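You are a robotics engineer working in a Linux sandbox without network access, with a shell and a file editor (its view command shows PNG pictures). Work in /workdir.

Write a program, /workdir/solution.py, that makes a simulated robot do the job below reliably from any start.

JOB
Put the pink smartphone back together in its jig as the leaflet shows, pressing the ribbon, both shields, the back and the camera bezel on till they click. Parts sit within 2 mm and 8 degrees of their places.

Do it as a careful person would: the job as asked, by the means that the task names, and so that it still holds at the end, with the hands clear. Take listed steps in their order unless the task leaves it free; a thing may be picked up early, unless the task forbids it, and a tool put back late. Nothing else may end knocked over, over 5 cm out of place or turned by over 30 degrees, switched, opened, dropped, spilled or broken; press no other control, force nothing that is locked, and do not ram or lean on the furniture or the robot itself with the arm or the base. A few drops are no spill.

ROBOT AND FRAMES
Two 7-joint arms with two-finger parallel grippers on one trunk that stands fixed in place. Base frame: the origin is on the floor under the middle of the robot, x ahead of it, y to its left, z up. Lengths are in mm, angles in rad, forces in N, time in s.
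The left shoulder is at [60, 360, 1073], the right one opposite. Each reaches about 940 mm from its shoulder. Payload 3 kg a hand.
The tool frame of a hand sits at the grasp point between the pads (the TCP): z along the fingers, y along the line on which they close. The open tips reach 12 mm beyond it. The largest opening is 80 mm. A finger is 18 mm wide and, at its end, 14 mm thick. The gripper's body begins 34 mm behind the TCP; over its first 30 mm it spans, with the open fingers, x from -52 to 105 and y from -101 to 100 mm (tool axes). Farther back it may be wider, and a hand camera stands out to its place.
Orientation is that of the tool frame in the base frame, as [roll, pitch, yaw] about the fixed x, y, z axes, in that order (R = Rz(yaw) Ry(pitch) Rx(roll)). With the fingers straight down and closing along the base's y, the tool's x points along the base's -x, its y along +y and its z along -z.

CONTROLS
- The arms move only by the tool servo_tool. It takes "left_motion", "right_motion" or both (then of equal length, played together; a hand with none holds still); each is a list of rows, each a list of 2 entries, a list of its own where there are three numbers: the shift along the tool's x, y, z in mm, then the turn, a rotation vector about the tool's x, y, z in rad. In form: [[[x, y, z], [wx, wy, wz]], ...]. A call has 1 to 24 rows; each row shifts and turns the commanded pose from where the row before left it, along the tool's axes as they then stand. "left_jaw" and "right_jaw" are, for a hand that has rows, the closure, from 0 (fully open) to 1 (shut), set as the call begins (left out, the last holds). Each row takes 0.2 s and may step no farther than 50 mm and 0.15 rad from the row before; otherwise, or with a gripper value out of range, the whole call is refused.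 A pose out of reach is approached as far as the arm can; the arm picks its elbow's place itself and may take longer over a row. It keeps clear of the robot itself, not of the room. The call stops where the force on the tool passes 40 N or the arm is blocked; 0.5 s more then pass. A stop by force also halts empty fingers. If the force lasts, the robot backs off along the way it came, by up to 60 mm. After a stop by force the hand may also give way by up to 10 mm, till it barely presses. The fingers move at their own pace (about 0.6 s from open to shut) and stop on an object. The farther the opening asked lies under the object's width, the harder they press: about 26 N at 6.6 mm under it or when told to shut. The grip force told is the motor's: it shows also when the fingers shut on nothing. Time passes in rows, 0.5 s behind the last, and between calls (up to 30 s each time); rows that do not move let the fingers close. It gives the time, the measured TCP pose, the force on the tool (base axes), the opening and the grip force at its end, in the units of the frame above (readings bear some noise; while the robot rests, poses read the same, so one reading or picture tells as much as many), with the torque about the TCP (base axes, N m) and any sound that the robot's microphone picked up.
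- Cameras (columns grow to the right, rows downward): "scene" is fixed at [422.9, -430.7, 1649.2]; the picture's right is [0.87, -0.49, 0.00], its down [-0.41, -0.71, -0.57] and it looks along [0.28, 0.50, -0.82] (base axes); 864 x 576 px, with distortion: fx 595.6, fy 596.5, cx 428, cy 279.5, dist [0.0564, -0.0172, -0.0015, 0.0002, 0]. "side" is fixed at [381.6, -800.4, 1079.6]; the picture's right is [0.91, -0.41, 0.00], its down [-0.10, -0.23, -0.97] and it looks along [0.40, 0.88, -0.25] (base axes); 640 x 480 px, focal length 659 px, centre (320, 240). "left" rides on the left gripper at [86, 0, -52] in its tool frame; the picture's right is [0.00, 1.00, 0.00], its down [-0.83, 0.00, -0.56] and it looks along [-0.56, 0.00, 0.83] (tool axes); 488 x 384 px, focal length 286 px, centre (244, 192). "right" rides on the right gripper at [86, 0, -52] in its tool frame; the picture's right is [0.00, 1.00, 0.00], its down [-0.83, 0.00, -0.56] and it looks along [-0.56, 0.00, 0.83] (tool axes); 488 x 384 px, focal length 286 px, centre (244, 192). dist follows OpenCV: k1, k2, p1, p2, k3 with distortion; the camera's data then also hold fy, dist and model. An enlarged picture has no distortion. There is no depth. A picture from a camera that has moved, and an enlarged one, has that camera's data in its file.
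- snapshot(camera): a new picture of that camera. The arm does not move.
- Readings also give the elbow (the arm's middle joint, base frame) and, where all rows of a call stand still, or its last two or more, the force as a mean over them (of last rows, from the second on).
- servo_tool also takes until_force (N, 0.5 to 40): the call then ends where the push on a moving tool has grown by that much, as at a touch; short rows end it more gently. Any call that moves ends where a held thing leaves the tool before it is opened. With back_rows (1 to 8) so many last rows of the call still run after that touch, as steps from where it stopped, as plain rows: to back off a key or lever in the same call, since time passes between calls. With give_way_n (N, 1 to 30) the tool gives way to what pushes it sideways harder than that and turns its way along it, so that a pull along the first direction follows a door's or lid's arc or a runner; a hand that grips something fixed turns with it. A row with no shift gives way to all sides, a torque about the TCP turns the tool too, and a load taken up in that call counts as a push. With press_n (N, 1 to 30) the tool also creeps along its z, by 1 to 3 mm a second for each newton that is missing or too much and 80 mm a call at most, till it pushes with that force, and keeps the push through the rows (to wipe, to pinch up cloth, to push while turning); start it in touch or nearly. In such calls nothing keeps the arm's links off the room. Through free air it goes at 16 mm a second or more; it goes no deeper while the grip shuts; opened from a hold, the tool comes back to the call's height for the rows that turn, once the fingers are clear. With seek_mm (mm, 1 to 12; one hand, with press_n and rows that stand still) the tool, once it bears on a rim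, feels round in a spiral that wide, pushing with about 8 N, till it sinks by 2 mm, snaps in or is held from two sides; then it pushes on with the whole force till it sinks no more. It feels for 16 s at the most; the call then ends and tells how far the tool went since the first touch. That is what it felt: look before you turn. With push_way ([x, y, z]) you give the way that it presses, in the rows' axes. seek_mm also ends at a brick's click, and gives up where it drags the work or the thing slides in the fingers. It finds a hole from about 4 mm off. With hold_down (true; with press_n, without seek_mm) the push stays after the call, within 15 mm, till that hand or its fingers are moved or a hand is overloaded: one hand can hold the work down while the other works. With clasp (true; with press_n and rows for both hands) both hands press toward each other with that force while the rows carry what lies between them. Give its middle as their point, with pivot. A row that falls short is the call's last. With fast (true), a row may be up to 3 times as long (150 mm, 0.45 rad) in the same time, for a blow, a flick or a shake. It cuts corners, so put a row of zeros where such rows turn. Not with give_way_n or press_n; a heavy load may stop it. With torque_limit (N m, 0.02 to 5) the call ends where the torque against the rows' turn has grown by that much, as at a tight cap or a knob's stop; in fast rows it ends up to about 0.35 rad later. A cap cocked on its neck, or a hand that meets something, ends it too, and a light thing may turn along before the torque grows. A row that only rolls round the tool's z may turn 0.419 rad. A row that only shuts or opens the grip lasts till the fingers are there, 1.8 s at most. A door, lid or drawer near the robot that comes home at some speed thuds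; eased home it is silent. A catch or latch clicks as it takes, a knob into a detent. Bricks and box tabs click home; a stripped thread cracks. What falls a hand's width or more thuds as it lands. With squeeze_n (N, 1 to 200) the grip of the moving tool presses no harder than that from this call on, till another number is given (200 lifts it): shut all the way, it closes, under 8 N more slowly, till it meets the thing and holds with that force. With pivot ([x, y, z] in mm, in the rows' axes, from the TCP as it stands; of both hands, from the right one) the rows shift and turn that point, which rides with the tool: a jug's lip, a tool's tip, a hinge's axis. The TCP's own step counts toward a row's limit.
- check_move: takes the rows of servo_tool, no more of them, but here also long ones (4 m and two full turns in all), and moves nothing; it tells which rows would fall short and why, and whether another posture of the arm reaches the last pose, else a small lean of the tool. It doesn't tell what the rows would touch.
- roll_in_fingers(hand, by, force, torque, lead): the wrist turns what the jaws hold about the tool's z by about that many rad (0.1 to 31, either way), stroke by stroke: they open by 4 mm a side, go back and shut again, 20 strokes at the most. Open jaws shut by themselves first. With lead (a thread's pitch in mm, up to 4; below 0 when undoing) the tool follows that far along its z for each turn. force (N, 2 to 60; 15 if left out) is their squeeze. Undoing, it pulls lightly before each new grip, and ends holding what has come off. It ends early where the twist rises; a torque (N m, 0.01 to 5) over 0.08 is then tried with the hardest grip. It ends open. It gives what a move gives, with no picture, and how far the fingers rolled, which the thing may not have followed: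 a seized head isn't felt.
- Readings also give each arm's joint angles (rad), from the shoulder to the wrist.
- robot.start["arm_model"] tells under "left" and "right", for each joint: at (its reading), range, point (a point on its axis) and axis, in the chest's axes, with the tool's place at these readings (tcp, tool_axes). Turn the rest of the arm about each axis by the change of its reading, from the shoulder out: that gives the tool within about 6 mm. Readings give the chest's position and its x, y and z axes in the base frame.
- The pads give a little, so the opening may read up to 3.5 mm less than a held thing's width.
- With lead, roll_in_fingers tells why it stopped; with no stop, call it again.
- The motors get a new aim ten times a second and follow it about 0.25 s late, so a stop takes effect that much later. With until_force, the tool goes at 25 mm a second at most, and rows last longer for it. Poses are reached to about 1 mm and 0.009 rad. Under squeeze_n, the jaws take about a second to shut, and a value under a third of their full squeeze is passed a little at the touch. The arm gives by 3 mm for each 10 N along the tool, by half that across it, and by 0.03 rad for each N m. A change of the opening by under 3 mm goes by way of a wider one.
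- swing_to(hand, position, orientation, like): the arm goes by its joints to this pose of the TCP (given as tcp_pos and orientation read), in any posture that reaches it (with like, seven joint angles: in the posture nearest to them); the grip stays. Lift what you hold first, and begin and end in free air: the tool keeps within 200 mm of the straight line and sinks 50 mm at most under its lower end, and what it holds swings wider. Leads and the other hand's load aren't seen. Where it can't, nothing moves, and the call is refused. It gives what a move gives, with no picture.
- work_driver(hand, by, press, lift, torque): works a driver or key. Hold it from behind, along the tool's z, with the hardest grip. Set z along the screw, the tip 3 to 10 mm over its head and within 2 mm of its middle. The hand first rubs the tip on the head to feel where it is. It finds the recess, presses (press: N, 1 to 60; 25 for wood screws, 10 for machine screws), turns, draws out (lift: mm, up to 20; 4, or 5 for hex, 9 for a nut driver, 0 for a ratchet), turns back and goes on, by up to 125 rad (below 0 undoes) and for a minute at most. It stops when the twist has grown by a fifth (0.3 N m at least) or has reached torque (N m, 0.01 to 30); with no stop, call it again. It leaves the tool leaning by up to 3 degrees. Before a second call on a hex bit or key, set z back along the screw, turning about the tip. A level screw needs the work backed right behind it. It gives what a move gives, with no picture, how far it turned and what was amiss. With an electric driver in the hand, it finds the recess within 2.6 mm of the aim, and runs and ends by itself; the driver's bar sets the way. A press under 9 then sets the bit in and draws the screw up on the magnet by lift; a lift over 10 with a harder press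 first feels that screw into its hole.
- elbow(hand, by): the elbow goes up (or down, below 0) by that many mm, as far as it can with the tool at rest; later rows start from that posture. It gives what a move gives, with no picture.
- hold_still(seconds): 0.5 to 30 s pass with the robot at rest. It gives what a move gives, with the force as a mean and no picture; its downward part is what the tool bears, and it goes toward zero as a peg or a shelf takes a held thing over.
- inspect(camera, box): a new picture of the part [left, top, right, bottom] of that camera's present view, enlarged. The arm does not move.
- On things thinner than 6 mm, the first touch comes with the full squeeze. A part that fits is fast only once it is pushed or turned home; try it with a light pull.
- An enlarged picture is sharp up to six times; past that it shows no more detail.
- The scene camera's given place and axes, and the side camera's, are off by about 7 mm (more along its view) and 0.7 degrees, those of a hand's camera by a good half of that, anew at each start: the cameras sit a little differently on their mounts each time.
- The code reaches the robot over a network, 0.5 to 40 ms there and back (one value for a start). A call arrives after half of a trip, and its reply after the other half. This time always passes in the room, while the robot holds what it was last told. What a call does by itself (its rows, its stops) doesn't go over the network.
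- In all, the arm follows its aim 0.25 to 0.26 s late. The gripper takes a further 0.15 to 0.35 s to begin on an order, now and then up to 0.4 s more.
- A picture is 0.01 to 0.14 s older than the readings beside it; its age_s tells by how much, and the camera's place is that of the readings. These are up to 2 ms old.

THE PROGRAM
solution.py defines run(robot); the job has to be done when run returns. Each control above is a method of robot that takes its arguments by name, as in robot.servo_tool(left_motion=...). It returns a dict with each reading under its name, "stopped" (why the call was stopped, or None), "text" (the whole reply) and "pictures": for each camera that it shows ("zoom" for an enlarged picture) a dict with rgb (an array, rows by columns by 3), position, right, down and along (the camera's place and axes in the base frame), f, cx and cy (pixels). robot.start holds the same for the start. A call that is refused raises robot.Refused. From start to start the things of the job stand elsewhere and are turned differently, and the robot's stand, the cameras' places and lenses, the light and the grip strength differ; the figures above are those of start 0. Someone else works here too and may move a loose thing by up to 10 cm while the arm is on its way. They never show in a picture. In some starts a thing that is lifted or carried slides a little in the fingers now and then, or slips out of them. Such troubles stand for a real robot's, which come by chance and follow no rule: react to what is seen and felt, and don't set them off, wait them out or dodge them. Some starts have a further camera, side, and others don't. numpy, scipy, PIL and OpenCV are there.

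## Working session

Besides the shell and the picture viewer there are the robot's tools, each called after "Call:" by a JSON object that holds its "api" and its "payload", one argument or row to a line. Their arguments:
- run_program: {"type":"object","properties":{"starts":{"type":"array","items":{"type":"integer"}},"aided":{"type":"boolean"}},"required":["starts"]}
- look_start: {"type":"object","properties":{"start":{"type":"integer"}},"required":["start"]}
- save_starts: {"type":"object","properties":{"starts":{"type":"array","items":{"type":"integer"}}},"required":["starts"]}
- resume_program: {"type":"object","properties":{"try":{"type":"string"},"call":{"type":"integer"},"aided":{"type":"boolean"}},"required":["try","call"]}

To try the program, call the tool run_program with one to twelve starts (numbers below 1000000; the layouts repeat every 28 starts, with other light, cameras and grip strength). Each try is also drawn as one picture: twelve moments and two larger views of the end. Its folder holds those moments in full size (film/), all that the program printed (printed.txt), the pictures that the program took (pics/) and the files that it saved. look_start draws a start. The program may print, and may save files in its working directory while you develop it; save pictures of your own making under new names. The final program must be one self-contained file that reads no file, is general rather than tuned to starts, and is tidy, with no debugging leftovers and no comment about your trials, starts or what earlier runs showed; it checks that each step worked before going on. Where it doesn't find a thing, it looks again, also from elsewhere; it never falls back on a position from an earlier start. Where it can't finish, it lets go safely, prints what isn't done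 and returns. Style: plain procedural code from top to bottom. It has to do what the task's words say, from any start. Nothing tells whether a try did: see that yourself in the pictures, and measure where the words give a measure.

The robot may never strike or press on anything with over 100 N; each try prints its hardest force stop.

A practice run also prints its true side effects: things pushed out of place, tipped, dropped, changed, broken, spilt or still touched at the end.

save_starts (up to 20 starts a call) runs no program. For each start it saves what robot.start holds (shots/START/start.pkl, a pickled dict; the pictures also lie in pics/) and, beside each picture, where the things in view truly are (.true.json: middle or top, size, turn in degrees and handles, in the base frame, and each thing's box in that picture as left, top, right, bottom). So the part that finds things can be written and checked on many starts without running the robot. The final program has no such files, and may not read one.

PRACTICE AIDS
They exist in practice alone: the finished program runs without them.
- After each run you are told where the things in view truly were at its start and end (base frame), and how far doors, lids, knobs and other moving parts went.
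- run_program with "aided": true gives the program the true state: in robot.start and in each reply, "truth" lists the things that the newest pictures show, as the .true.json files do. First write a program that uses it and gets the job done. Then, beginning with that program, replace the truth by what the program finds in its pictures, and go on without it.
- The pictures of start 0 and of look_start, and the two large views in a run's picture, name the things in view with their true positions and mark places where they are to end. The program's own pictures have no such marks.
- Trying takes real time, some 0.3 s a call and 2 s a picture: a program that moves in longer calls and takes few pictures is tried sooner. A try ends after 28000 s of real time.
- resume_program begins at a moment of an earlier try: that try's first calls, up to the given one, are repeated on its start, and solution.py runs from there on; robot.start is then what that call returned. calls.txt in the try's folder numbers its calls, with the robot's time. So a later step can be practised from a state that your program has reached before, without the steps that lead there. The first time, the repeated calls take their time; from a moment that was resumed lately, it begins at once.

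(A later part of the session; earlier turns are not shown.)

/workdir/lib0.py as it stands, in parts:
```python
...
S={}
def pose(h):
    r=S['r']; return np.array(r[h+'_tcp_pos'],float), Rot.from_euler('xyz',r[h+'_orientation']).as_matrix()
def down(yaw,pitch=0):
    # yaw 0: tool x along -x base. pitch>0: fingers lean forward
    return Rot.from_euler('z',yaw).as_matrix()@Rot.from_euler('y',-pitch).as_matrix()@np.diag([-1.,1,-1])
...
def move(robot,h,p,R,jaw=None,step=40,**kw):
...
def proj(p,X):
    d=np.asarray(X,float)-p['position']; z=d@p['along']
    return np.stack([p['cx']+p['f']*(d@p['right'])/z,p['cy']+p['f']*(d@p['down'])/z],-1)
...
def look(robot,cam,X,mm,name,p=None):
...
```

Call:
{"api": "run_program", "payload": {
  "starts": [0],
  "aided": true
}}

```text
start 0: the program ran to its end; ended at 49 s after 69 calls; force stops 0; side effects: none; picture: runs/006_start0/film.png
truly, at the start (base frame, mm): blue logic board middle [818.0, 368.0, 754.0], turned -111.0 degrees; green socket board middle [795.0, 309.0, 754.0], turned -111.0 degrees; loudspeaker module middle [775.0, 258.0, 755.0], turned -111.0 degrees; large silver camera middle [762.0, 397.0, 756.0], turned -111.0 degrees; gold wide camera middle [741.0, 342.0, 756.0], turned -111.0 degrees; small black camera middle [720.0, 288.0, 755.0], turned -111.0 degrees; red earpiece middle [710.0, 417.0, 755.0], turned -111.0 degrees; coin motor middle [689.0, 363.0, 755.0], turned -111.0 degrees; silver flat battery middle [837.0, -162.0, 755.0], turned -64.0 degrees; orange ribbon strip middle [858.0, -236.0, 753.0], turned -64.0 degrees; steel upper shield middle [753.0, -203.0, 755.0], turned -64.0 degrees; black lower shield middle [743.0, -279.0, 755.0], turned -64.0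 degrees; pink back shell middle [864.0, -327.0, 756.0], turned -64.0 degrees; camera bezel middle [668.0, 309.0, 754.0], turned -111.0 degrees; white sorting board middle [741.0, 342.0, 746.0], turned -111.0 degrees; pink phone chassis middle [815.0, 80.0, 757.0], turned -90.0 degrees
truly, at the end (base frame, mm): blue logic board middle [818.0, 368.0, 754.0], turned -111.0 degrees; green socket board middle [795.0, 309.0, 754.0], turned -111.0 degrees; loudspeaker module middle [775.0, 258.0, 755.0], turned -111.0 degrees; large silver camera middle [762.0, 397.0, 756.0], turned -111.0 degrees; gold wide camera middle [741.0, 342.0, 756.0], turned -111.0 degrees; small black camera middle [720.0, 288.0, 755.0], turned -111.0 degrees; red earpiece middle [710.0, 417.0, 755.0], turned -111.0 degrees; coin motor middle [689.0, 363.0, 755.0], turned -111.0 degrees; silver flat battery middle [837.0, -162.0, 755.0], turned -64.0 degrees; orange ribbon strip middle [858.0, -236.0, 753.0], turned -64.0 degrees; steel upper shield middle [753.0, -203.0, 755.0], turned -64.0 degrees; black lower shield middle [743.0, -279.0, 755.0], turned -64.0 degrees; pink back shell middle [864.0, -327.0, 756.0], turned -64.0 degrees; camera bezel middle [668.0, 309.0, 754.0], turned -111.0 degrees; white sorting board middle [741.0, 342.0, 746.0], turned -111.0 degrees; teal sorting board middle [819.0, -258.0, 748.0], turned -64.0 degrees
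ght [ 693.3 -279.   845.6] err [-1.24  0.6  -0.64] [ 0.003  -0.002  -0.0036] None F [-0.2, 0.1, -0.6] w 80.1 23.4 []
move right [ 814.3 -327.   845.6] err [0.96 1.   1.26] [-0.0013  0.003   0.0057] None F [-0.9, -0.4, 0.6] w 80.1 24.8 []
move right [ 700 -200  950] err [-0.1  1.4 -2.1] [-0.0066 -0.007  -0.0006] None F [0.1, 0.1, -0.2] w 80.1 26.4 []
move left [863.5 368.  813.1] err [-76.64  22.6   54.86] [ 0.0017 -0.135   0.0029] None F [0.0, -0.2, -0.4] w 80.1 28.6 []
move left [840.5 309.  813.1] err [-54.14  80.9   54.46] [ 0.0018 -0.133   0.0049] None F [-0.5, 0.1, 0.6] w 80.1 29.4 []
move left [820.5 258.  813.1] err [-34.14 130.9   54.26] [ 0.0018 -0.132   0.0049] None F [-0.9, 0.2, 0.5] w 80.1 30.1 []
move left [807.5 397.  813.1] err [-21.14  -8.3   53.56] [ 0.0018 -0.133   0.0049] None F [-0.5, -1.2, 0.5] w 80.1 31.1 []
move left [786.5 342.  813.1] err [-1.14 45.7  53.36] [-0.0012 -0.13    0.0043] None F [-1.4, -1.0, 2.9] w 80.1 32.5 []
move left [765.5 288.  813.1] err [ 6.16 48.9  25.76] [-0.0015 -0.066  -0.0029] None F [0.0, -0.3, 0.6] w 80.1 33.5 []
move left [755.5 417.  813.1] err [-1.04 -1.8   0.86] [-0.0004 -0.001  -0.0034] None F [0.3, -0.9, 0.5] w 80.1 34.6 []
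move left [734.5 363.  813.1] err [ 0.96  0.8  -1.34] [0.0049 0.001  0.0039] None F [0.1, 0.9, 0.4] w 80.1 35.6 []
move left [713.5 309.  813.1] err [ 1.06  0.1  -1.34] [-0.0031  0.005  -0.0039] None F [0.2, 0.5, 0.0] w 80.1 36.6 []
move left [768.3 368.  845.6] err [-1.64  0.5   3.36] [-0.0013 -0.004   0.0027] None F [-0.2, 0.4, -0.6] w 80.1 39.1 []
move left [745.3 309.  845.6] err [ 1.26 -0.9  -0.44] [0.0013 0.002  0.0015] None F [-0.3, 0.6, 0.6] w 80.1 40.3 []
move left [725.3 258.  845.6] err [ 1.46  1.7  -0.94] [0.0013 0.002  0.0025] None F [0.1, -0.5, 0.6] w 80.1 41.3 []
move left [712.3 397.  845.6] err [-0.14 -1.    0.86] [-0.0004 -0.006  -0.0058] None F [0.1, -0.1, -0.4] w 80.1 43.4 []
move left [691.3 342.  845.6] err [-1.64  0.1   1.46] [0.003  0.002  0.0076] None F [-0.4, 0.1, 0.2] w 80.1 44.4 []
move left [670.3 288.  845.6] err [ 0.36 -0.6  -1.04] [-0.0046 -0.002  -0.0016] None F [0.4, 0.2, -0.4] w 80.1 45.3 []
move left [660.3 417.  845.6] err [-0.34 -1.1   0.26] [-0.0003  0.     -0.0018] None F [-0.3, 0.1, -0.4] w 80.1 46.8 []
move left [639.3 363.  845.6] err [-0.34  1.4   0.06] [ 0.0005 -0.002   0.0007] None F [-0.3, 0.6, -0.4] w 80.1 47.8 []
move left [618.3 309.  845.6] err [-0.84 -0.2  -0.54] [ 0.0013  0.005  -0.0007] None F [-0.6, 0.2, -0.7] w 80.1 48.7 []
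```

```bash
cd /workdir/runs/006_start0; cut -c1-400 printed.txt | head -32; python3 -c "
import cv2,numpy as np
L=lambda n:cv2.imread(n+'.png')
def M(ns,w,o):
    a=[L(n) for n in ns]; a+= [a[0]*0]*(-len(a)%w)
    cv2.imwrite('/workdir/v/'+o+'.png',np.vstack([np.hstack(a[i:i+w]) for i in range(0,len(a),w)]))
M('ch ch0 ch1 ch2 bat rib up lo back'.split(),3,'a')
M([n+'_s' for n in 'bat rib up lo back logic sock spk sil gold blk ear coin bez'.split()],4,'b')
"
```

```text
[{'name': 'blue logic board', 'centre': [818.0, 368.0, 754.0], 'size': [40.0, 30.0, 2.0], 'yaw': -111.0, 'tilt': 0, 'foot_top_z': [753.0, 755.0]}, {'name': 'green socket board', 'centre': [795.0, 309.0, 754.0], 'size': [26.0, 16.0, 2.0], 'yaw': -111.0, 'tilt': 0, 'foot_top_z': [753.0, 755.0]}, {'name': 'loudspeaker module', 'centre': [775.0, 258.0, 755.0], 'size': [14.0, 17.0, 4.0], 'yaw': -111.0,
move left [ 585  450 1022] err [ 0.2 -0.1 -1.1] [-0.0036  0.     -0.0006] None F [0.7, -0.6, 0.2] w 80.1 1.4 []
move right [800  80 950] err [-55.4 -26.6  20.7] [-0.0006 -0.      0.0004] None F [-0.4, 1.1, 0.0] w 80.1 4.0 []
move right [865.5  80.  833.1] err [-120.94  -26.6   137.36] [-0.0005 -0.5     0.0005] None F [0.4, -0.5, 0.2] w 80.1 4.8 []
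[{'name': 'blue logic board', 'centre': [818.0, 368.0, 754.0], 'size': [40.0, 30.0, 2.0], 'yaw': -111.0, 'tilt': 0, 'foot_top_z': [753.0, 755.0]}, {'name': 'green socket board', 'centre': [795.0, 309.0, 754.0], 'size': [26.0, 16.0, 2.0], 'yaw': -111.0, 'tilt': 0, 'foot_top_z': [753.0, 755.0]}, {'name': 'loudspeaker module', 'centre': [775.0, 258.0, 755.0], 'size': [14.0, 17.0, 4.0], 'yaw': -111.0,
move right [815.5  80.  813.1] err [-70.94 -26.4  156.26] [-0.0005 -0.5     0.0005] None F [0.1, -0.8, -0.1] w 80.1 5.5 []
move right [860.5  80.  813.1] err [-115.94  -26.9   154.76] [-0.0015 -0.5     0.0008] None F [-0.2, 0.0, 0.4] w 80.1 6.7 []
move right [905.5  80.  813.1] err [-160.94  -26.9   154.66] [-0.0005 -0.5     0.0005] None F [-0.3, 0.2, 0.0] w 80.1 7.4 []
move right [ 700 -200  950] err [-2.7 -1.6 -0.2] [-0.0006  0.     -0.0016] None F [-0.1, 0.3, -0.2] w 80.1 10.6 []
move right [ 882.5 -162.   833.1] err [-91.14 -18.4   56.66] [-0.0033 -0.249   0.0019] None F [-0.1, 0.2, 1.0] w 80.1 12.5 []
move right [ 903.5 -236.   833.1] err [-112.64   54.4    56.26] [-0.0034 -0.244   0.0009] None F [-0.1, 0.1, 0.2] w 80.1 13.2 []
move right [ 798.5 -203.   833.1] err [-8.74 20.9  55.26] [ 0.0007 -0.238   0.0014] None F [0.2, -0.5, -0.2] w 80.1 14.1 []
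move right [ 788.5 -279.   833.1] err [ 0.76 94.2  53.06] [ 0.0006 -0.233   0.0014] None F [-0.5, 0.5, 0.7] w 80.1 15.0 []
move right [ 909.5 -327.   833.1] err [-119.94  140.7    52.96] [ 0.0006 -0.233   0.0014] None F [-0.2, -0.2, -0.3] w 80.1 15.9 []
move right [ 700 -200  950] err [-0.7  0.4  2.4] [-0.0004 -0.002   0.0006] None F [0.5, 0.2, 0.7] w 80.1 17.8 []
move right [ 787.3 -162.   845.6] err [-1.64 -1.8  -3.04] [-0.0005  0.003   0.0013] None F [0.4, -0.3, 0.3] w 80.1 20.1 []
move right [ 808.3 -236.   845.6] err [ 0.26 -1.4   0.66] [-0.0005  0.003   0.0013] None F [0.9, -0.6, -0.9] w 80.1 21.2 []
move right [ 703.3 -203.   845.6] err [-0.74 -0.7   0.56] [ 0.0013 -0.     -0.0047] None F [-0.9, -0.5, 0.4] w 80.1 22.5 []
move right [ 693.3 -279.   845.6] err [-1.24  0.6  -0.64] [ 0.003  -0.002  -0.0036] None F [-0.2, 0.1, -0.6] w 80.1 23.4 []
move right [ 814.3 -327.   845.6] err [0.96 1.   1.26] [-0.0013  0.003   0.0057] None F [-0.9, -0.4, 0.6] w 80.1 24.8 []
move right [ 700 -200  950] err [-0.1  1.4 -2.1] [-0.0066 -0.007  -0.0006] None F [0.1, 0.1, -0.2] w 80.1 26.4 []
move left [863.5 368.  813.1] err [-76.64  22.6   54.86] [ 0.0017 -0.135   0.0029] None F [0.0, -0.2, -0.4] w 80.1 28.6 []
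move left [840.5 309.  813.1] err [-54.14  80.9   54.46] [ 0.0018 -0.133   0.0049] None F [-0.5, 0.1, 0.6] w 80.1 29.4 []
move left [820.5 258.  813.1] err [-34.14 130.9   54.26] [ 0.0018 -0.132   0.0049] None F [-0.9, 0.2, 0.5] w 80.1 30.1 []
move left [807.5 397.  813.1] err [-21.14  -8.3   53.56] [ 0.0018 -0.133   0.0049] None F [-0.5, -1.2, 0.5] w 80.1 31.1 []
move left [786.5 342.  813.1] err [-1.14 45.7  53.36] [-0.0012 -0.13    0.0043] None F [-1.4, -1.0, 2.9] w 80.1 32.5 []
move left [765.5 288.  813.1] err [ 6.16 48.9  25.76] [-0.0015 -0.066  -0.0029] None F [0.0, -0.3, 0.6] w 80.1 33.5 []
move left [755.5 417.  813.1] err [-1.04 -1.8   0.86] [-0.0004 -0.001  -0.0034] None F [0.3, -0.9, 0.5] w 80.1 34.6 []
move left [734.5 363.  813.1] err [ 0.96  0.8  -1.34] [0.0049 0.001  0.0039] None F [0.1, 0.9, 0.4] w 80.1 35.6 []
move left [713.5 309.  813.1] err [ 1.06  0.1  -1.34] [-0.0031  0.005  -0.0039] None F [0.2, 0.5, 0.0] w 80.1 36.6 []
move left [768.3 368.  845.6] err [-1.64  0.5   3.36] [-0.0013 -0.004   0.0027] None F [-0.2, 0.4, -0.6] w 80.1 39.1 []
move left [745.3 309.  845.6] err [ 1.26 -0.9  -0.44] [0.0013 0.002  0.0015] None F [-0.3, 0.6, 0.6] w 80.1 40.3 []
```

View /workdir/v/a.png

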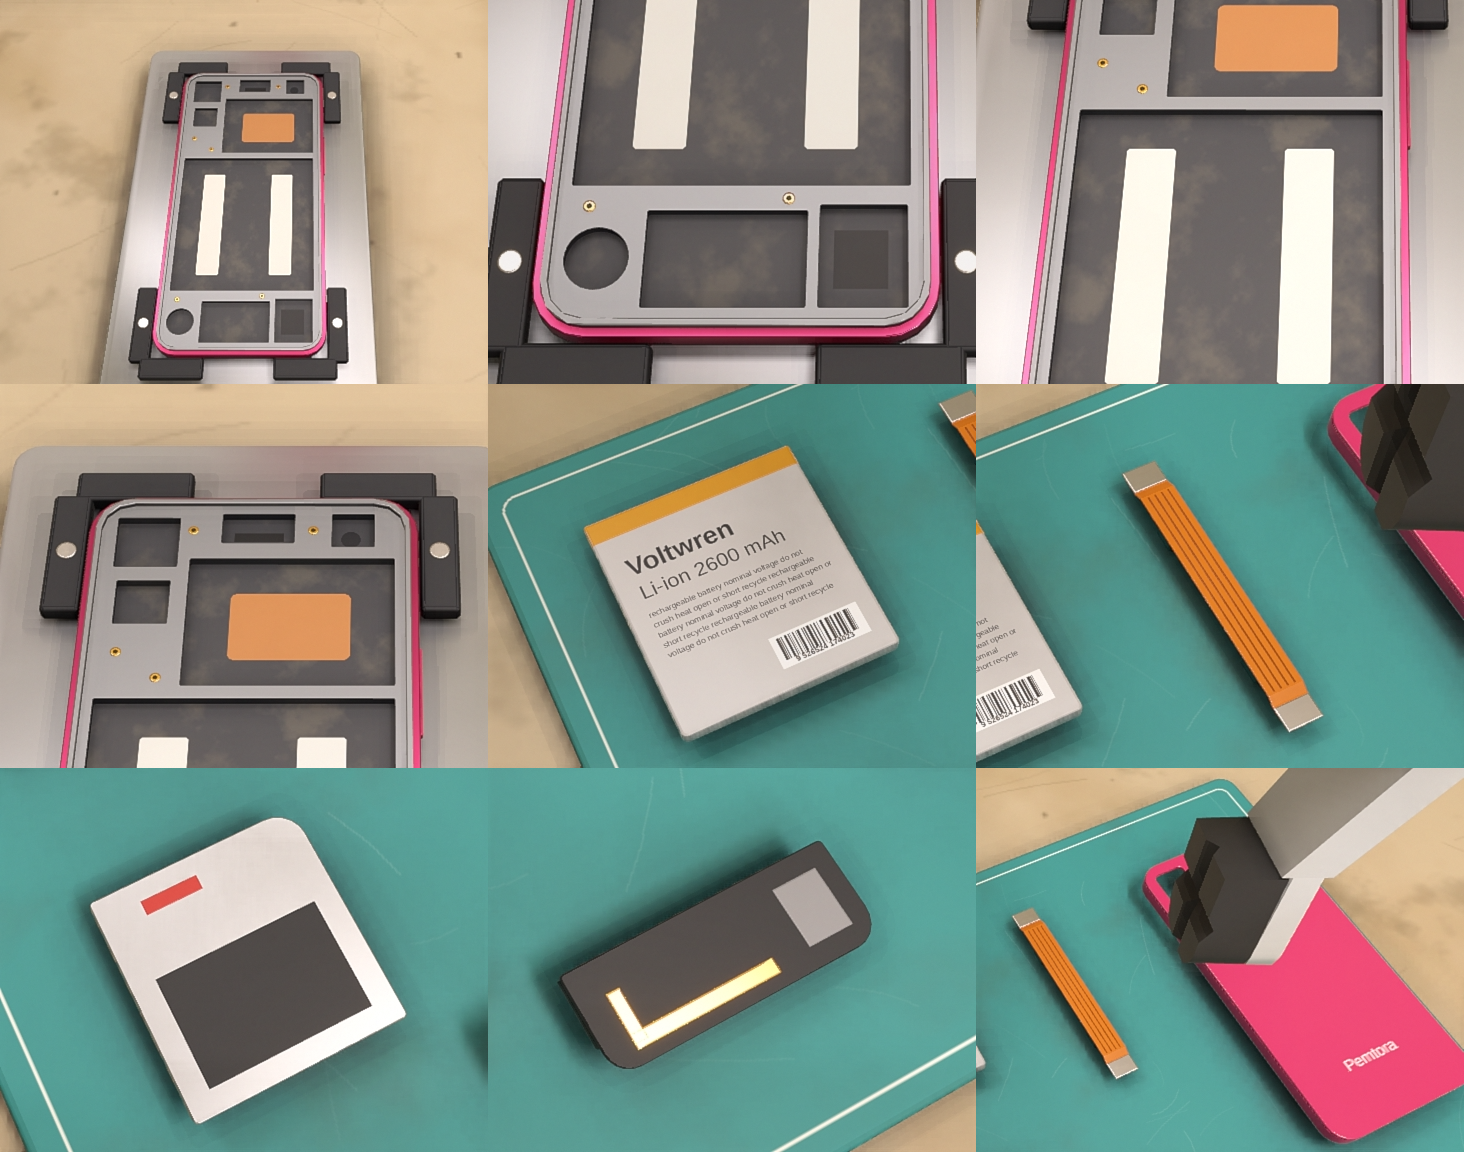

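View /workdir/v/b.png

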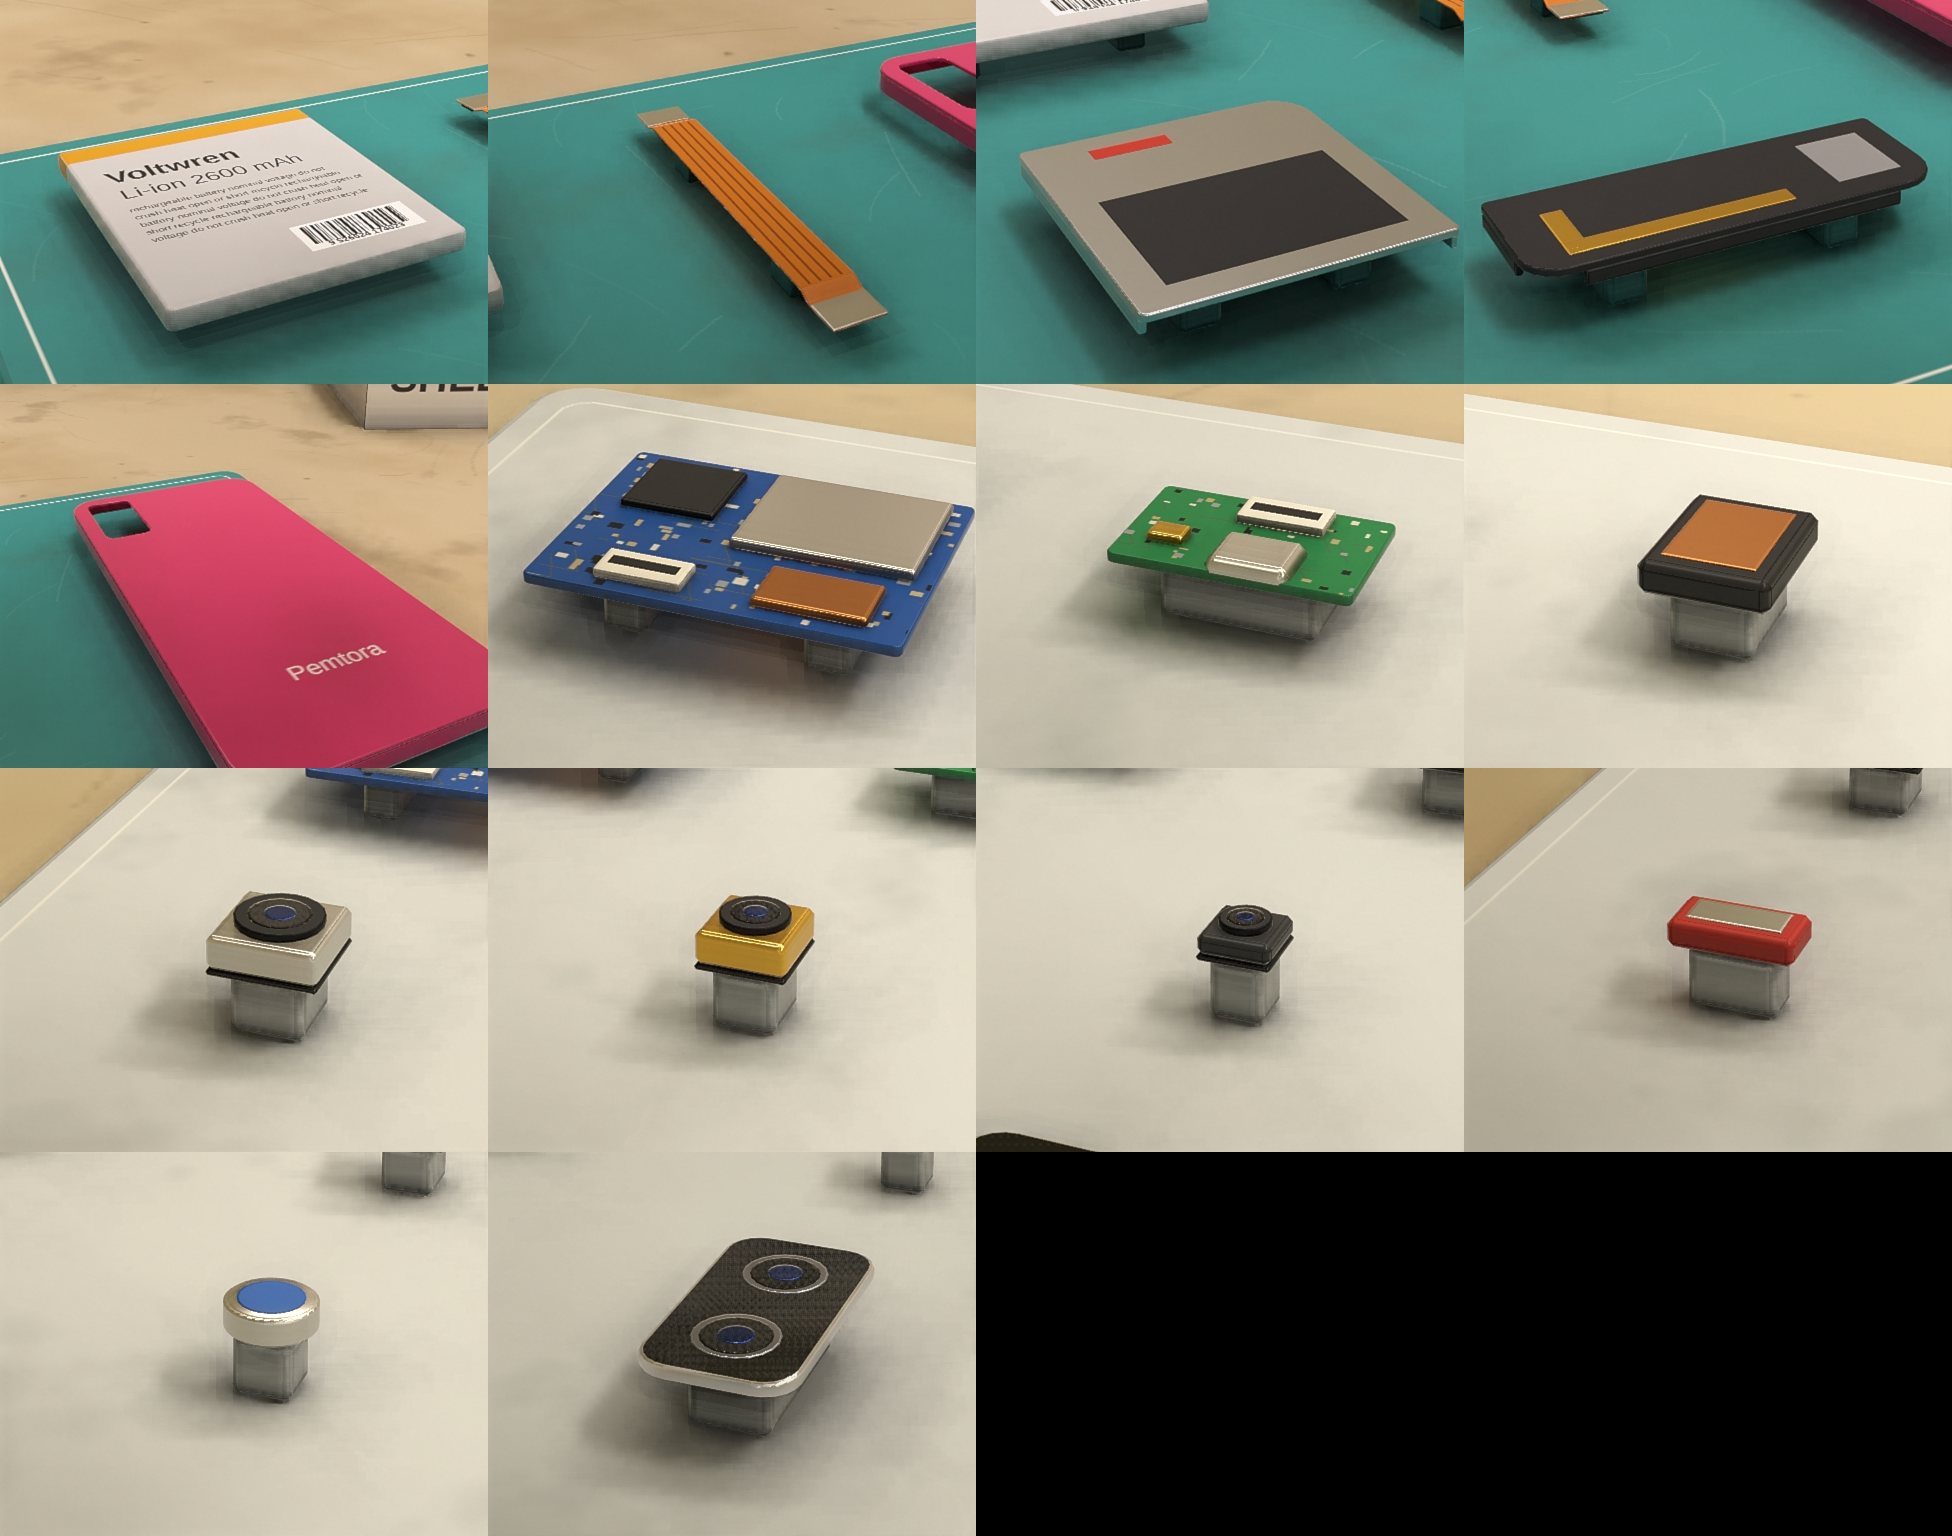

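```bash
cd /workdir; cat lib0.py > solution.py; cat >> solution.py <<'E'
def zf(robot,cam,X,mm,name):
    c=robot.start['pictures'][cam]
    u=proj(c,X); d=(np.asarray(X)-c['position'])@c['along']; H,W=c['rgb'].shape[:2]
    hh=max(H/12,mm/2*c['f']/d); hw=hh*W/H
    u=np.clip(u,[hw,hh],[W-hw,H-hh])
    r=robot.inspect(camera=cam,box=[int(round(v)) for v in (u[0]-hw,u[1]-hh,u[0]+hw,u[1]+hh)]); p=r['pictures']['zoom']
    cv2.imwrite(name+'.png',p['rgb'][:,:,::-1])
def run(robot):
    S['r']=robot.start
    # right hand fingers down; left camera looks at it level
    P=np.array([500,-20,1000.])
    move(robot,'right',P,down(0))
    def aim(d,az):
        # left camera at distance d, looking horizontally along az
        R=down(az,np.pi/2-0.5985)
        a=np.array([np.cos(az),np.sin(az),0])
        return P+[0,0,-12]-a*d-R@[86.4,0,-52],R
    p,R=aim(230,-np.pi/2)
    move(robot,'left',p+[0,60,0],R); move(robot,'left',p,R)
    for k,yaw in enumerate([0,0.5,np.pi/2]):
        move(robot,'right',P,down(yaw))
        q,Q=pose('right')
        if k==0:
            look(robot,'left',q+Q@[0,45,0],45,f'f{k}')
        else:
            look(robot,'left',q+Q@[0,-40,0],45,f'f{k}')
        look(robot,'left',q+[0,0,40],240,f'g{k}')
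    move(robot,'right',P,down(np.pi/2),jaw=0.85)
    look(robot,'left',P,45,'f3')
    move(robot,'right',P,down(np.pi/2),jaw=1)
    look(robot,'left',P,45,'f4')
    q,Q=pose('right'); look(robot,'right',q,30,'f5')
    move(robot,'right',P,down(np.pi/2),jaw=0.75)
    q,Q=pose('right'); look(robot,'right',q,45,'f6')
    move(robot,'right',P,down(np.pi/2),jaw=0.)
    q,Q=pose('right'); look(robot,'right',q+Q@[0,40,0],35,'f7')
    # precision
    move(robot,'right',[600,-200,900],down(0))
    G=np.array([700,-200,850.]); R=down(0,0.3)
    for i in range(6): move(robot,'right',G,R)
    for i in range(3):
        r=robot.hold_still(seconds=0.5); print(r['right_tcp_pos'],r['right_orientation'])
    for i in range(12):
        r=robot.servo_tool(right_motion=[[[0,0.2,0],[0,0,0]]]); print(r['time_s'],r['right_tcp_pos'],r['right_orientation'],r['right_joint angles'])
    for i in range(4):
        r=robot.servo_tool(right_motion=[[[0,0,0],[0,0,0]]]); print(r['time_s'],r['right_tcp_pos'],r['right_orientation'],r['right_joint angles'])
    for i in range(12):
        r=robot.servo_tool(right_motion=[[[0,0,-0.2],[0,0,0]]]); print(r['time_s'],r['right_tcp_pos'],r['right_orientation'],r['right_joint angles'])
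    print(robot.check_move(right_motion=[[[-300,0,0],[0,0,0]]]))
E
```

```text
(no output)
```

Call:
{"api": "run_program", "payload": {
  "starts": [0]
}}

```text
start 0: the program ran to its end; ended at 47 s after 60 calls; force stops 0; side effects: none; picture: runs/007_start0/film.png
truly, at the start (base frame, mm): blue logic board middle [818.0, 368.0, 754.0], turned -111.0 degrees; green socket board middle [795.0, 309.0, 754.0], turned -111.0 degrees; loudspeaker module middle [775.0, 258.0, 755.0], turned -111.0 degrees; large silver camera middle [762.0, 397.0, 756.0], turned -111.0 degrees; gold wide camera middle [741.0, 342.0, 756.0], turned -111.0 degrees; small black camera middle [720.0, 288.0, 755.0], turned -111.0 degrees; red earpiece middle [710.0, 417.0, 755.0], turned -111.0 degrees; coin motor middle [689.0, 363.0, 755.0], turned -111.0 degrees; silver flat battery middle [837.0, -162.0, 755.0], turned -64.0 degrees; orange ribbon strip middle [858.0, -236.0, 753.0], turned -64.0 degrees; steel upper shield middle [753.0, -203.0, 755.0], turned -64.0 degrees; black lower shield middle [743.0, -279.0, 755.0], turned -64.0 degrees; pink back shell middle [864.0, -327.0, 756.0], turned -64.0 degrees; camera bezel middle [668.0, 309.0, 754.0], turned -111.0 degrees; white sorting board middle [741.0, 342.0, 746.0], turned -111.0 degrees; pink phone chassis middle [815.0, 80.0, 757.0], turned -90.0 degrees
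truly, at the end (base frame, mm): blue logic board middle [818.0, 368.0, 754.0], turned -111.0 degrees; green socket board middle [795.0, 309.0, 754.0], turned -111.0 degrees; loudspeaker module middle [775.0, 258.0, 755.0], turned -111.0 degrees; large silver camera middle [762.0, 397.0, 756.0], turned -111.0 degrees; gold wide camera middle [741.0, 342.0, 756.0], turned -111.0 degrees; small black camera middle [720.0, 288.0, 755.0], turned -111.0 degrees; red earpiece middle [710.0, 417.0, 755.0], turned -111.0 degrees; coin motor middle [689.0, 363.0, 755.0], turned -111.0 degrees; silver flat battery middle [837.0, -162.0, 755.0], turned -64.0 degrees; orange ribbon strip middle [858.0, -236.0, 753.0], turned -64.0 degrees; steel upper shield middle [753.0, -203.0, 755.0], turned -64.0 degrees; black lower shield middle [743.0, -279.0, 755.0], turned -64.0 degrees; pink back shell middle [864.0, -327.0, 756.0], turned -64.0 degrees; camera bezel middle [668.0, 309.0, 754.0], turned -111.0 degrees; teal sorting board middle [819.0, -258.0, 748.0], turned -64.0 degrees; pink phone chassis middle [815.0, 80.0, 757.0], turned -90.0 degrees
 0.325]
32.9 [700.4, -197.2, 851.2] [-3.136, 0.298, -3.136] [0.38, 0.557, -0.129, 2.002, -0.056, 0.3, 0.326]
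33.6 [700.4, -197.2, 851.1] [-3.136, 0.298, -3.136] [0.38, 0.557, -0.129, 2.0, -0.056, 0.3, 0.326]
34.4 [700.4, -197.2, 851.1] [-3.136, 0.298, -3.136] [0.38, 0.557, -0.129, 2.002, -0.056, 0.3, 0.326]
35.1 [700.4, -197.2, 851.1] [-3.136, 0.298, -3.136] [0.38, 0.557, -0.129, 2.0, -0.056, 0.3, 0.326]
35.8 [700.9, -196.4, 850.8] [-3.136, 0.298, -3.136] [0.382, 0.559, -0.129, 1.998, -0.056, 0.302, 0.326]
36.5 [700.9, -196.4, 850.8] [-3.136, 0.298, -3.136] [0.38, 0.559, -0.129, 1.998, -0.056, 0.302, 0.326]
37.3 [700.9, -196.4, 850.8] [-3.136, 0.298, -3.136] [0.38, 0.559, -0.129, 1.998, -0.056, 0.302, 0.326]
38.0 [700.9, -196.4, 850.8] [-3.136, 0.298, -3.136] [0.38, 0.559, -0.129, 1.998, -0.056, 0.302, 0.326]
38.7 [700.9, -196.4, 850.8] [-3.136, 0.298, -3.136] [0.38, 0.559, -0.129, 1.998, -0.056, 0.302, 0.326]
39.4 [700.9, -196.4, 850.8] [-3.136, 0.298, -3.136] [0.38, 0.559, -0.129, 1.998, -0.056, 0.302, 0.326]
40.2 [700.9, -196.4, 850.8] [-3.136, 0.298, -3.136] [0.38, 0.559, -0.129, 1.998, -0.056, 0.302, 0.326]
40.9 [700.9, -196.4, 850.8] [-3.136, 0.298, -3.136] [0.38, 0.559, -0.129, 1.998, -0.056, 0.302, 0.326]
41.6 [699.4, -197.0, 851.2] [-3.136, 0.298, -3.136] [0.382, 0.555, -0.131, 2.004, -0.056, 0.3, 0.328]
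42.3 [699.5, -196.9, 852.3] [-3.136, 0.298, -3.136] [0.382, 0.553, -0.131, 2.004, -0.056, 0.302, 0.328]
43.1 [700.3, -197.3, 852.2] [-3.136, 0.298, -3.136] [0.38, 0.555, -0.129, 2.002, -0.056, 0.304, 0.326]
43.8 [700.3, -197.3, 852.2] [-3.136, 0.298, -3.136] [0.38, 0.555, -0.129, 2.002, -0.056, 0.304, 0.326]
44.5 [700.3, -197.3, 852.3] [-3.136, 0.298, -3.136] [0.38, 0.555, -0.129, 2.002, -0.056, 0.304, 0.326]
45.2 [700.3, -197.3, 852.2] [-3.136, 0.298, -3.136] [0.38, 0.555, -0.129, 2.002, -0.056, 0.304, 0.326]
46.0 [700.3, -197.3, 852.2] [-3.136, 0.298, -3.136] [0.38, 0.555, -0.129, 2.002, -0.056, 0.304, 0.326]
46.7 [700.2, -197.3, 853.2] [-3.136, 0.298, -3.136] [0.38, 0.553, -0.131, 2.002, -0.056, 0.305, 0.326]
47.4 [700.2, -197.3, 853.1] [-3.136, 0.298, -3.136] [0.38, 0.553, -0.131, 2.002, -0.056, 0.305, 0.326]
{'stopped': None, 'text': 'right hand would fall short: row 1 (row 1: the arm is stretched; short by 85.0 mm and 0.0 rad; no clear posture reaches the last pose from here)', 'right hand would fall short': 'row 1 (row 1: the arm is stretched; short by 85.0 mm and 0.0 rad; no clear posture reaches the last pose from here)', 'pictures': {}}
```

```bash
cd /workdir; cat > mont.py <<'E'
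import cv2,numpy as np,sys,glob,os
# mont.py out cols files...
def M(fs,w,o,size=None):
    a=[cv2.imread(f) for f in fs]
    h,wd=a[0].shape[:2]
    if size: wd,h=size
    b=[]
    for f,i in zip(fs,a):
        i=cv2.resize(i,(wd,h),interpolation=cv2.INTER_AREA); cv2.putText(i,os.path.basename(f)[:-4],(4,14),0,0.5,(0,255,255),1); b.append(i)
    b+= [b[0]*0]*(-len(b)%w)
    cv2.imwrite('/workdir/v/'+o+'.png',np.vstack([np.hstack(b[i:i+w]) for i in range(0,len(b),w)]))
if __name__=='__main__':
    sz=os.environ.get('SZ')
    M(sys.argv[3:],int(sys.argv[2]),sys.argv[1],tuple(map(int,sz.split('x'))) if sz else None)
E
cd runs; cd $(ls -d */ | tail -1); head -c 3500 printed.txt; python3 /workdir/mont.py a 4 f?.png g?.png
```

```text
move right [ 500.  -20. 1000.] err [0.  0.5 0.2] [-0.0016  0.     -0.0016] None F [0.3, -0.1, 1.4] w 80.1 1.2 []
move left [ 500.   178.4 1030.1] err [-0.2   0.54  0.01] [-0.0027 -0.0048 -0.0017] None F [-0.1, -0.4, 0.1] w 80.1 4.7 []
move left [ 500.   118.4 1030.1] err [ 0.3   0.34 -0.59] [0.0003 0.006  0.0035] None F [0.0, 0.5, -0.5] w 80.1 5.6 []
move right [ 500.  -20. 1000.] err [0.2 0.8 0.2] [-0.0006 -0.      0.0004] None F [-0.2, 0.4, -0.8] w 80.1 6.3 []
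move right [ 500.  -20. 1000.] err [ 0.8 -1.3  0. ] [0.0004 0.0002 0.0046] None F [-1.6, -0.1, -0.5] w 80.1 7.9 []
move right [ 500.  -20. 1000.] err [-0.2  0.3  0.1] [ 0.005  -0.0006 -0.0052] None F [0.9, 0.5, -0.4] w 80.1 10.3 []
move right [ 500.  -20. 1000.] err [0.  0.3 0. ] [-0.004   0.0036  0.0038] None F [1.3, 0.7, -0.3] w 11.4 11.8 []
move right [ 500.  -20. 1000.] err [-0.1  0.2  0. ] [ 0.003   0.0006 -0.0052] None F [0.2, 0.8, 0.0] w 0.1 13.0 []
move right [ 500.  -20. 1000.] err [-0.4 -0.5 -0.2] [ 0.     -0.0086  0.0038] None F [0.1, 0.2, 0.2] w 20.3 14.3 []
move right [ 500.  -20. 1000.] err [ 0.6  0.3 -0.2] [-0.002   0.0056 -0.0052] None F [-0.7, 0.3, 0.4] w 79.7 15.9 []
move right [ 600 -200  900] err [ 0.6  1.  -0.7] [0.0016 0.002  0.0036] None F [0.9, -0.3, 0.5] w 79.7 19.2 []
move right [ 700. -200.  850.] err [-1.1 -0.2  1.4] [ 0.0034  0.005  -0.0025] None F [-0.4, 0.1, 1.6] w 79.7 20.4 []
move right [ 700. -200.  850.] err [ 0.4 -0.1 -0.4] [-0.0015 -0.004  -0.0021] None F [0.1, 0.4, -0.1] w 79.7 21.1 []
move right [ 700. -200.  850.] err [ 0.7 -0.3  1. ] [-0.0015 -0.004   0.0061] None F [-1.0, 0.9, 0.4] w 79.7 21.8 []
move right [ 700. -200.  850.] err [-1.1 -0.4 -0.5] [-0.0015 -0.004  -0.0021] None F [-0.2, 0.4, 1.0] w 79.7 22.5 []
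move right [ 700. -200.  850.] err [ 0.3 -0.6 -0.9] [ 0.0034  0.003  -0.0025] None F [0.5, -0.3, -0.5] w 79.7 23.3 []
move right [ 700. -200.  850.] err [0.8 0.8 0.4] [ 0.0034  0.003  -0.0025] None F [-0.2, -0.2, -1.0] w 79.7 24.0 []
[700.8, -199.3, 850.2] [3.138, 0.297, 3.138]
[700.8, -199.3, 850.3] [3.138, 0.297, 3.138]
[700.8, -199.3, 850.3] [3.138, 0.297, 3.138]
27.8 [700.6, -199.4, 851.5] [3.138, 0.297, 3.138] [0.368, 0.555, -0.12, 2.002, -0.045, 0.3, 0.319]
28.5 [700.5, -199.4, 851.3] [3.138, 0.297, 3.138] [0.368, 0.557, -0.12, 2.002, -0.045, 0.3, 0.319]
29.3 [700.7, -198.4, 851.1] [-3.135, 0.298, -3.133] [0.379, 0.559, -0.131, 2.0, -0.058, 0.302, 0.323]
30.0 [700.3, -198.1, 851.4] [-3.136, 0.298, -3.136] [0.379, 0.557, -0.129, 2.002, -0.056, 0.3, 0.325]
30.8 [700.9, -198.2, 851.1] [-3.136, 0.298, -3.136] [0.379, 0.559, -0.129, 1.998, -0.054, 0.302, 0.325]
31.5 [701.1, -198.1, 851.0] [-3.136, 0.298, -3.136] [0.379, 0.559, -0.129, 1.998, -0.054, 0.302, 0.325]
32.2 [701.1, -198.1, 851.0] [-3.136, 0.298, -3.136] [0.379, 0.559, -0.129, 1.998, -0.054, 0.302, 0.325]
32.9 [700.4, -197.2, 851.2] [-3.136, 0.298, -3.136] [0.38, 0.557, -0.129, 2.002, -0.056, 0.3, 0.326]
33.6 [700.4, -197.2, 851.1] [-3.136, 0.298, -3.136] [0.38, 0.557, -0.129, 2.0, -0.056, 0.3, 0.326]
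34.4 [700.4, -197.2, 851.1] [-3.136, 0.298, -3.136] [0.38, 0.557, -0.129, 2.002, -0.056, 0.3, 0.326]
35.1 [700.4, -197.2, 851.1] [-3.136, 0.298, -3.136] [0.38, 0.557, -0.129, 2.0, -0.056, 0.3, 0.326]
35.8 [700.9, -196.4, 850.8] [-3.136, 0.298, -3.136] [0.382, 0.559, -0.129, 1.998, -0.056, 0.302, 0.326]
36.5 [700.9, -196.4, 850.8] [-3.136, 0.298, -3.136] [0.38, 0.559, -0.129, 1.998, -0.056, 0.302, 0.326]
37.3 [700.9, -196.4, 850.8] [-3.136, 0.298, -3.136] [0.38, 0.559, -0.1
```

View /workdir/v/a.png

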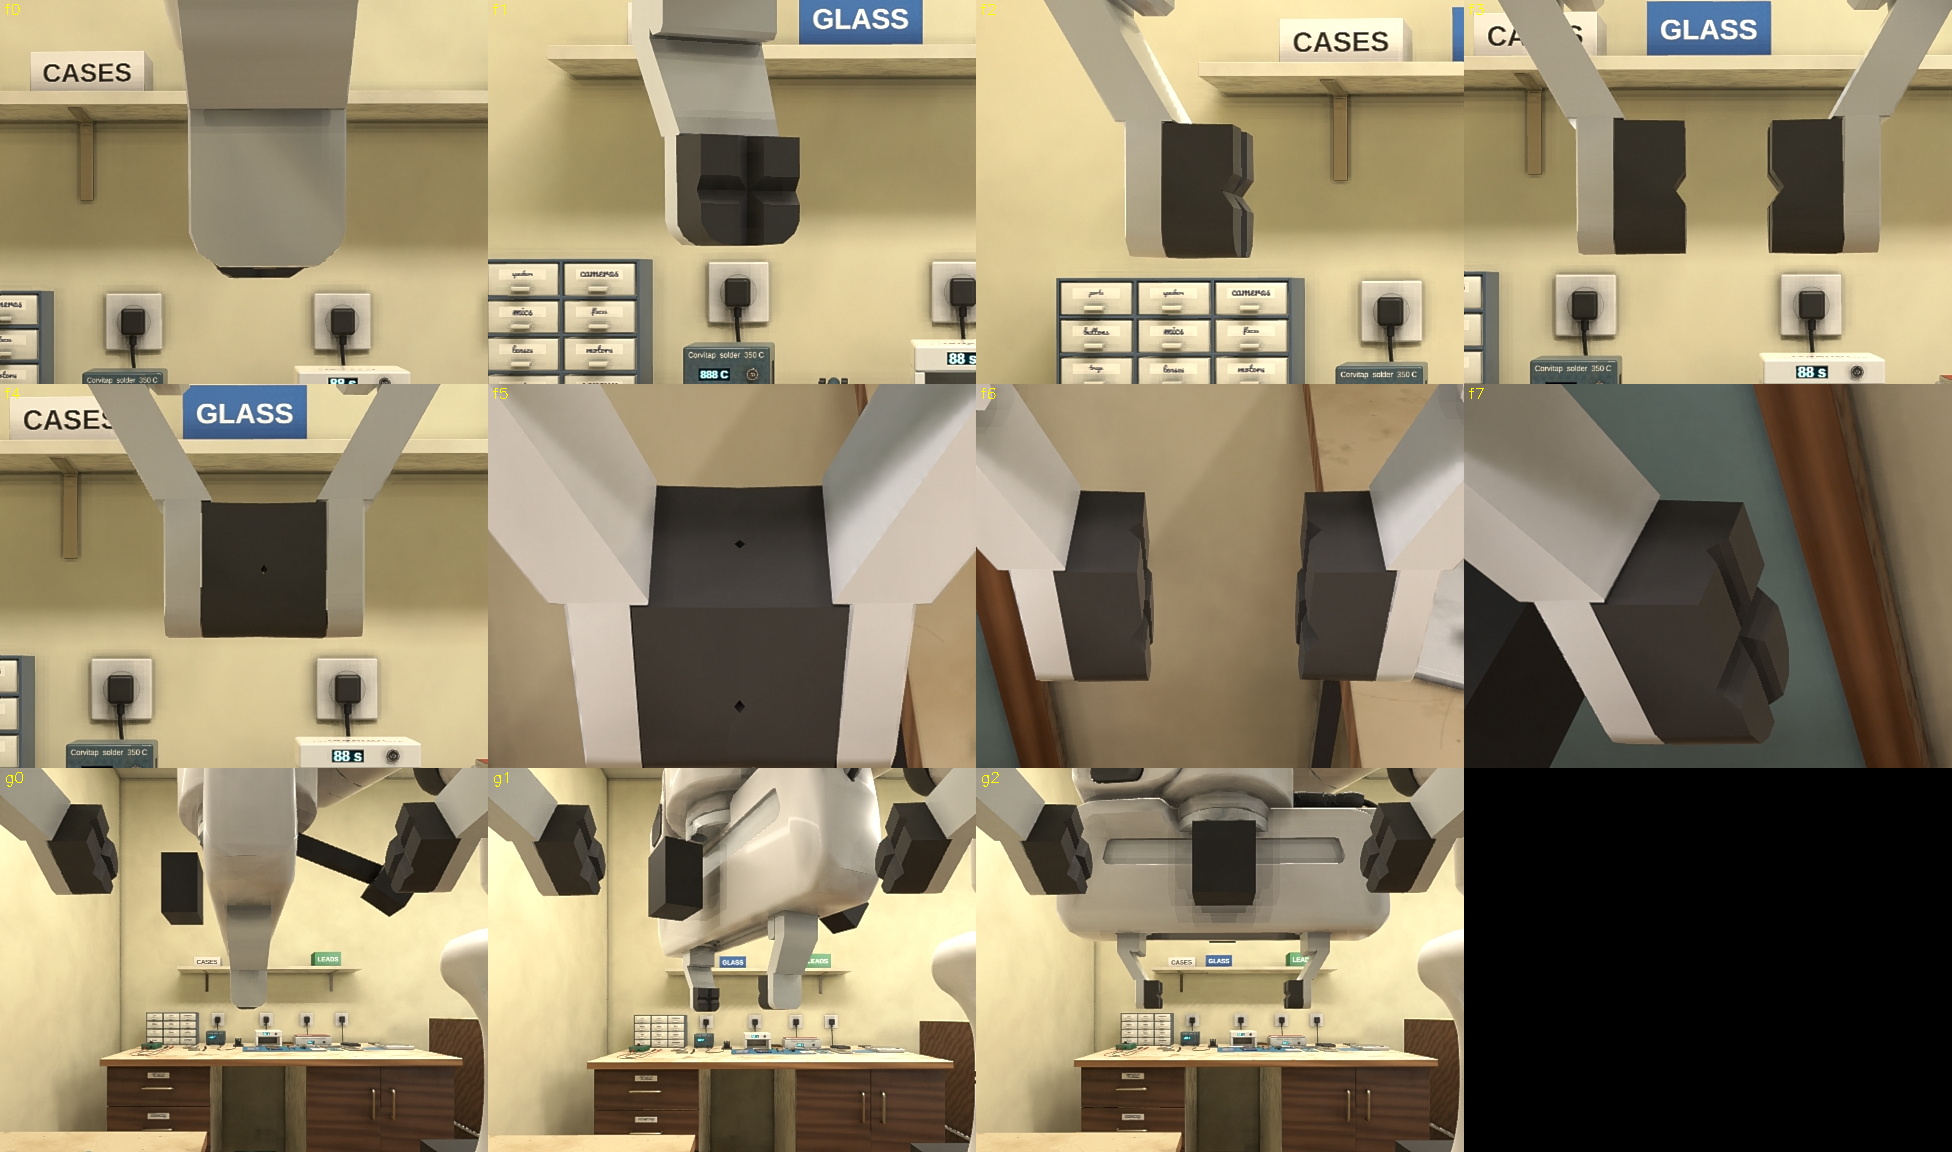

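```bash
cd /workdir; cat > lay.py <<'E'
import pickle,json,glob,cv2,numpy as np
def proj(p,X):
    d=X-p['position']; z=d@p['along']; x=(d@p['right'])/z; y=(d@p['down'])/z
    if 'dist' in p and p.get('model')=='radial':
        k1,k2,p1,p2,k3=p['dist']; r=x*x+y*y; s=1+k1*r+k2*r*r+k3*r**3
        x,y=x*s+2*p1*x*y+p2*(r+2*x*x),y*s+p1*(r+2*y*y)+2*p2*x*y
    return (p['cx']+p['f']*x).astype('f4'),(p['cy']+p.get('fy',p['f'])*y).astype('f4')
def ortho(p,z=758):
    x,y=np.meshgrid(np.arange(1150,500,-1.),np.arange(650,-650,-1.),indexing='ij')
    u,v=proj(p,np.stack([x,y,x*0+z],-1)); return cv2.remap(p['rgb'],u,v,cv2.INTER_LINEAR)
if __name__=='__main__':
  out={}
  for i in range(28):
    s=pickle.load(open(f'shots/{i}/start.pkl','rb'))
    T={}
    for f in glob.glob(f'shots/{i}/pics/*.true.json'):
        for t in json.load(open(f))['things']: T[t['name']]=t
    best=(0,)
    for c in ['scene','side','left','right']:
        o=ortho(s['pictures'][c])
        if i==0 and c=='scene': tm=o[335-70:335+70,570-35:570+35].copy()
        m=cv2.matchTemplate(o,tm,cv2.TM_CCOEFF_NORMED); _,v,_,l=cv2.minMaxLoc(m)
        if v>best[0]: best=(round(v,2),1150-l[1]-70,650-l[0]-35,c)
    print(i,best,T.get('pink phone chassis',{}).get('centre'),s['pictures']['scene'].get('model'),s['pictures']['left']['f'],s['pictures']['right']['f'])
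E
python3 lay.py
```

```text
0 (1.0, 815, 80, 'scene') [815.0, 80.0, 757.0] radial 286.0 286.0
1 (0.92, 763, -41, 'scene') None radial 286.0 286.0
2 (0.87, 766, 65, 'right') [765.0, 80.0, 757.0] radial 286.0 286.0
3 (0.92, 764, 13, 'right') [765.0, 30.0, 757.0] radial 286.0 286.0
4 (0.87, 762, 74, 'scene') [765.0, 80.0, 757.0] radial 286.0 286.0
5 (0.79, 814, 61, 'scene') None radial 286.0 286.0
6 (0.9, 816, -41, 'right') [815.0, -20.0, 757.0] radial 286.0 286.0
7 (0.88, 764, 58, 'right') [765.0, 80.0, 757.0] radial 286.0 286.0
8 (0.92, 757, -35, 'scene') [765.0, -20.0, 757.0] radial 286.0 286.0
9 (0.97, 780, 69, 'scene') [765.0, 80.0, 757.0] radial 286.0 286.0
10 (0.9, 772, -38, 'right') [765.0, -20.0, 757.0] radial 286.0 286.0
11 (0.96, 757, 16, 'scene') None radial 286.0 286.0
12 (0.88, 767, 54, 'scene') [765.0, 80.0, 757.0] radial 286.0 286.0
13 (0.94, 764, -35, 'right') None radial 286.0 286.0
14 (0.91, 784, 114, 'scene') None radial 286.0 286.0
15 (0.84, 765, -39, 'right') [765.0, -20.0, 757.0] radial 286.0 286.0
16 (0.91, 772, 18, 'right') None radial 286.0 286.0
17 (0.89, 821, 9, 'right') [815.0, 30.0, 757.0] radial 286.0 286.0
18 (0.9, 822, -37, 'right') None radial 286.0 286.0
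19 (0.89, 784, 61, 'scene') None radial 286.0 286.0
20 (0.89, 763, 116, 'right') None radial 286.0 286.0
21 (0.9, 772, 16, 'right') [765.0, 30.0, 757.0] radial 286.0 286.0
22 (0.89, 764, 63, 'right') None radial 286.0 286.0
23 (0.92, 763, 67, 'right') None radial 286.0 286.0
24 (0.95, 776, -43, 'scene') [765.0, -20.0, 757.0] radial 286.0 286.0
25 (0.88, 815, -36, 'right') [815.0, -20.0, 757.0] radial 286.0 286.0
26 (0.91, 764, -84, 'right') None radial 286.0 286.0
27 (0.97, 770, 77, 'scene') [765.0, 80.0, 757.0] radial 286.0 286.0
```

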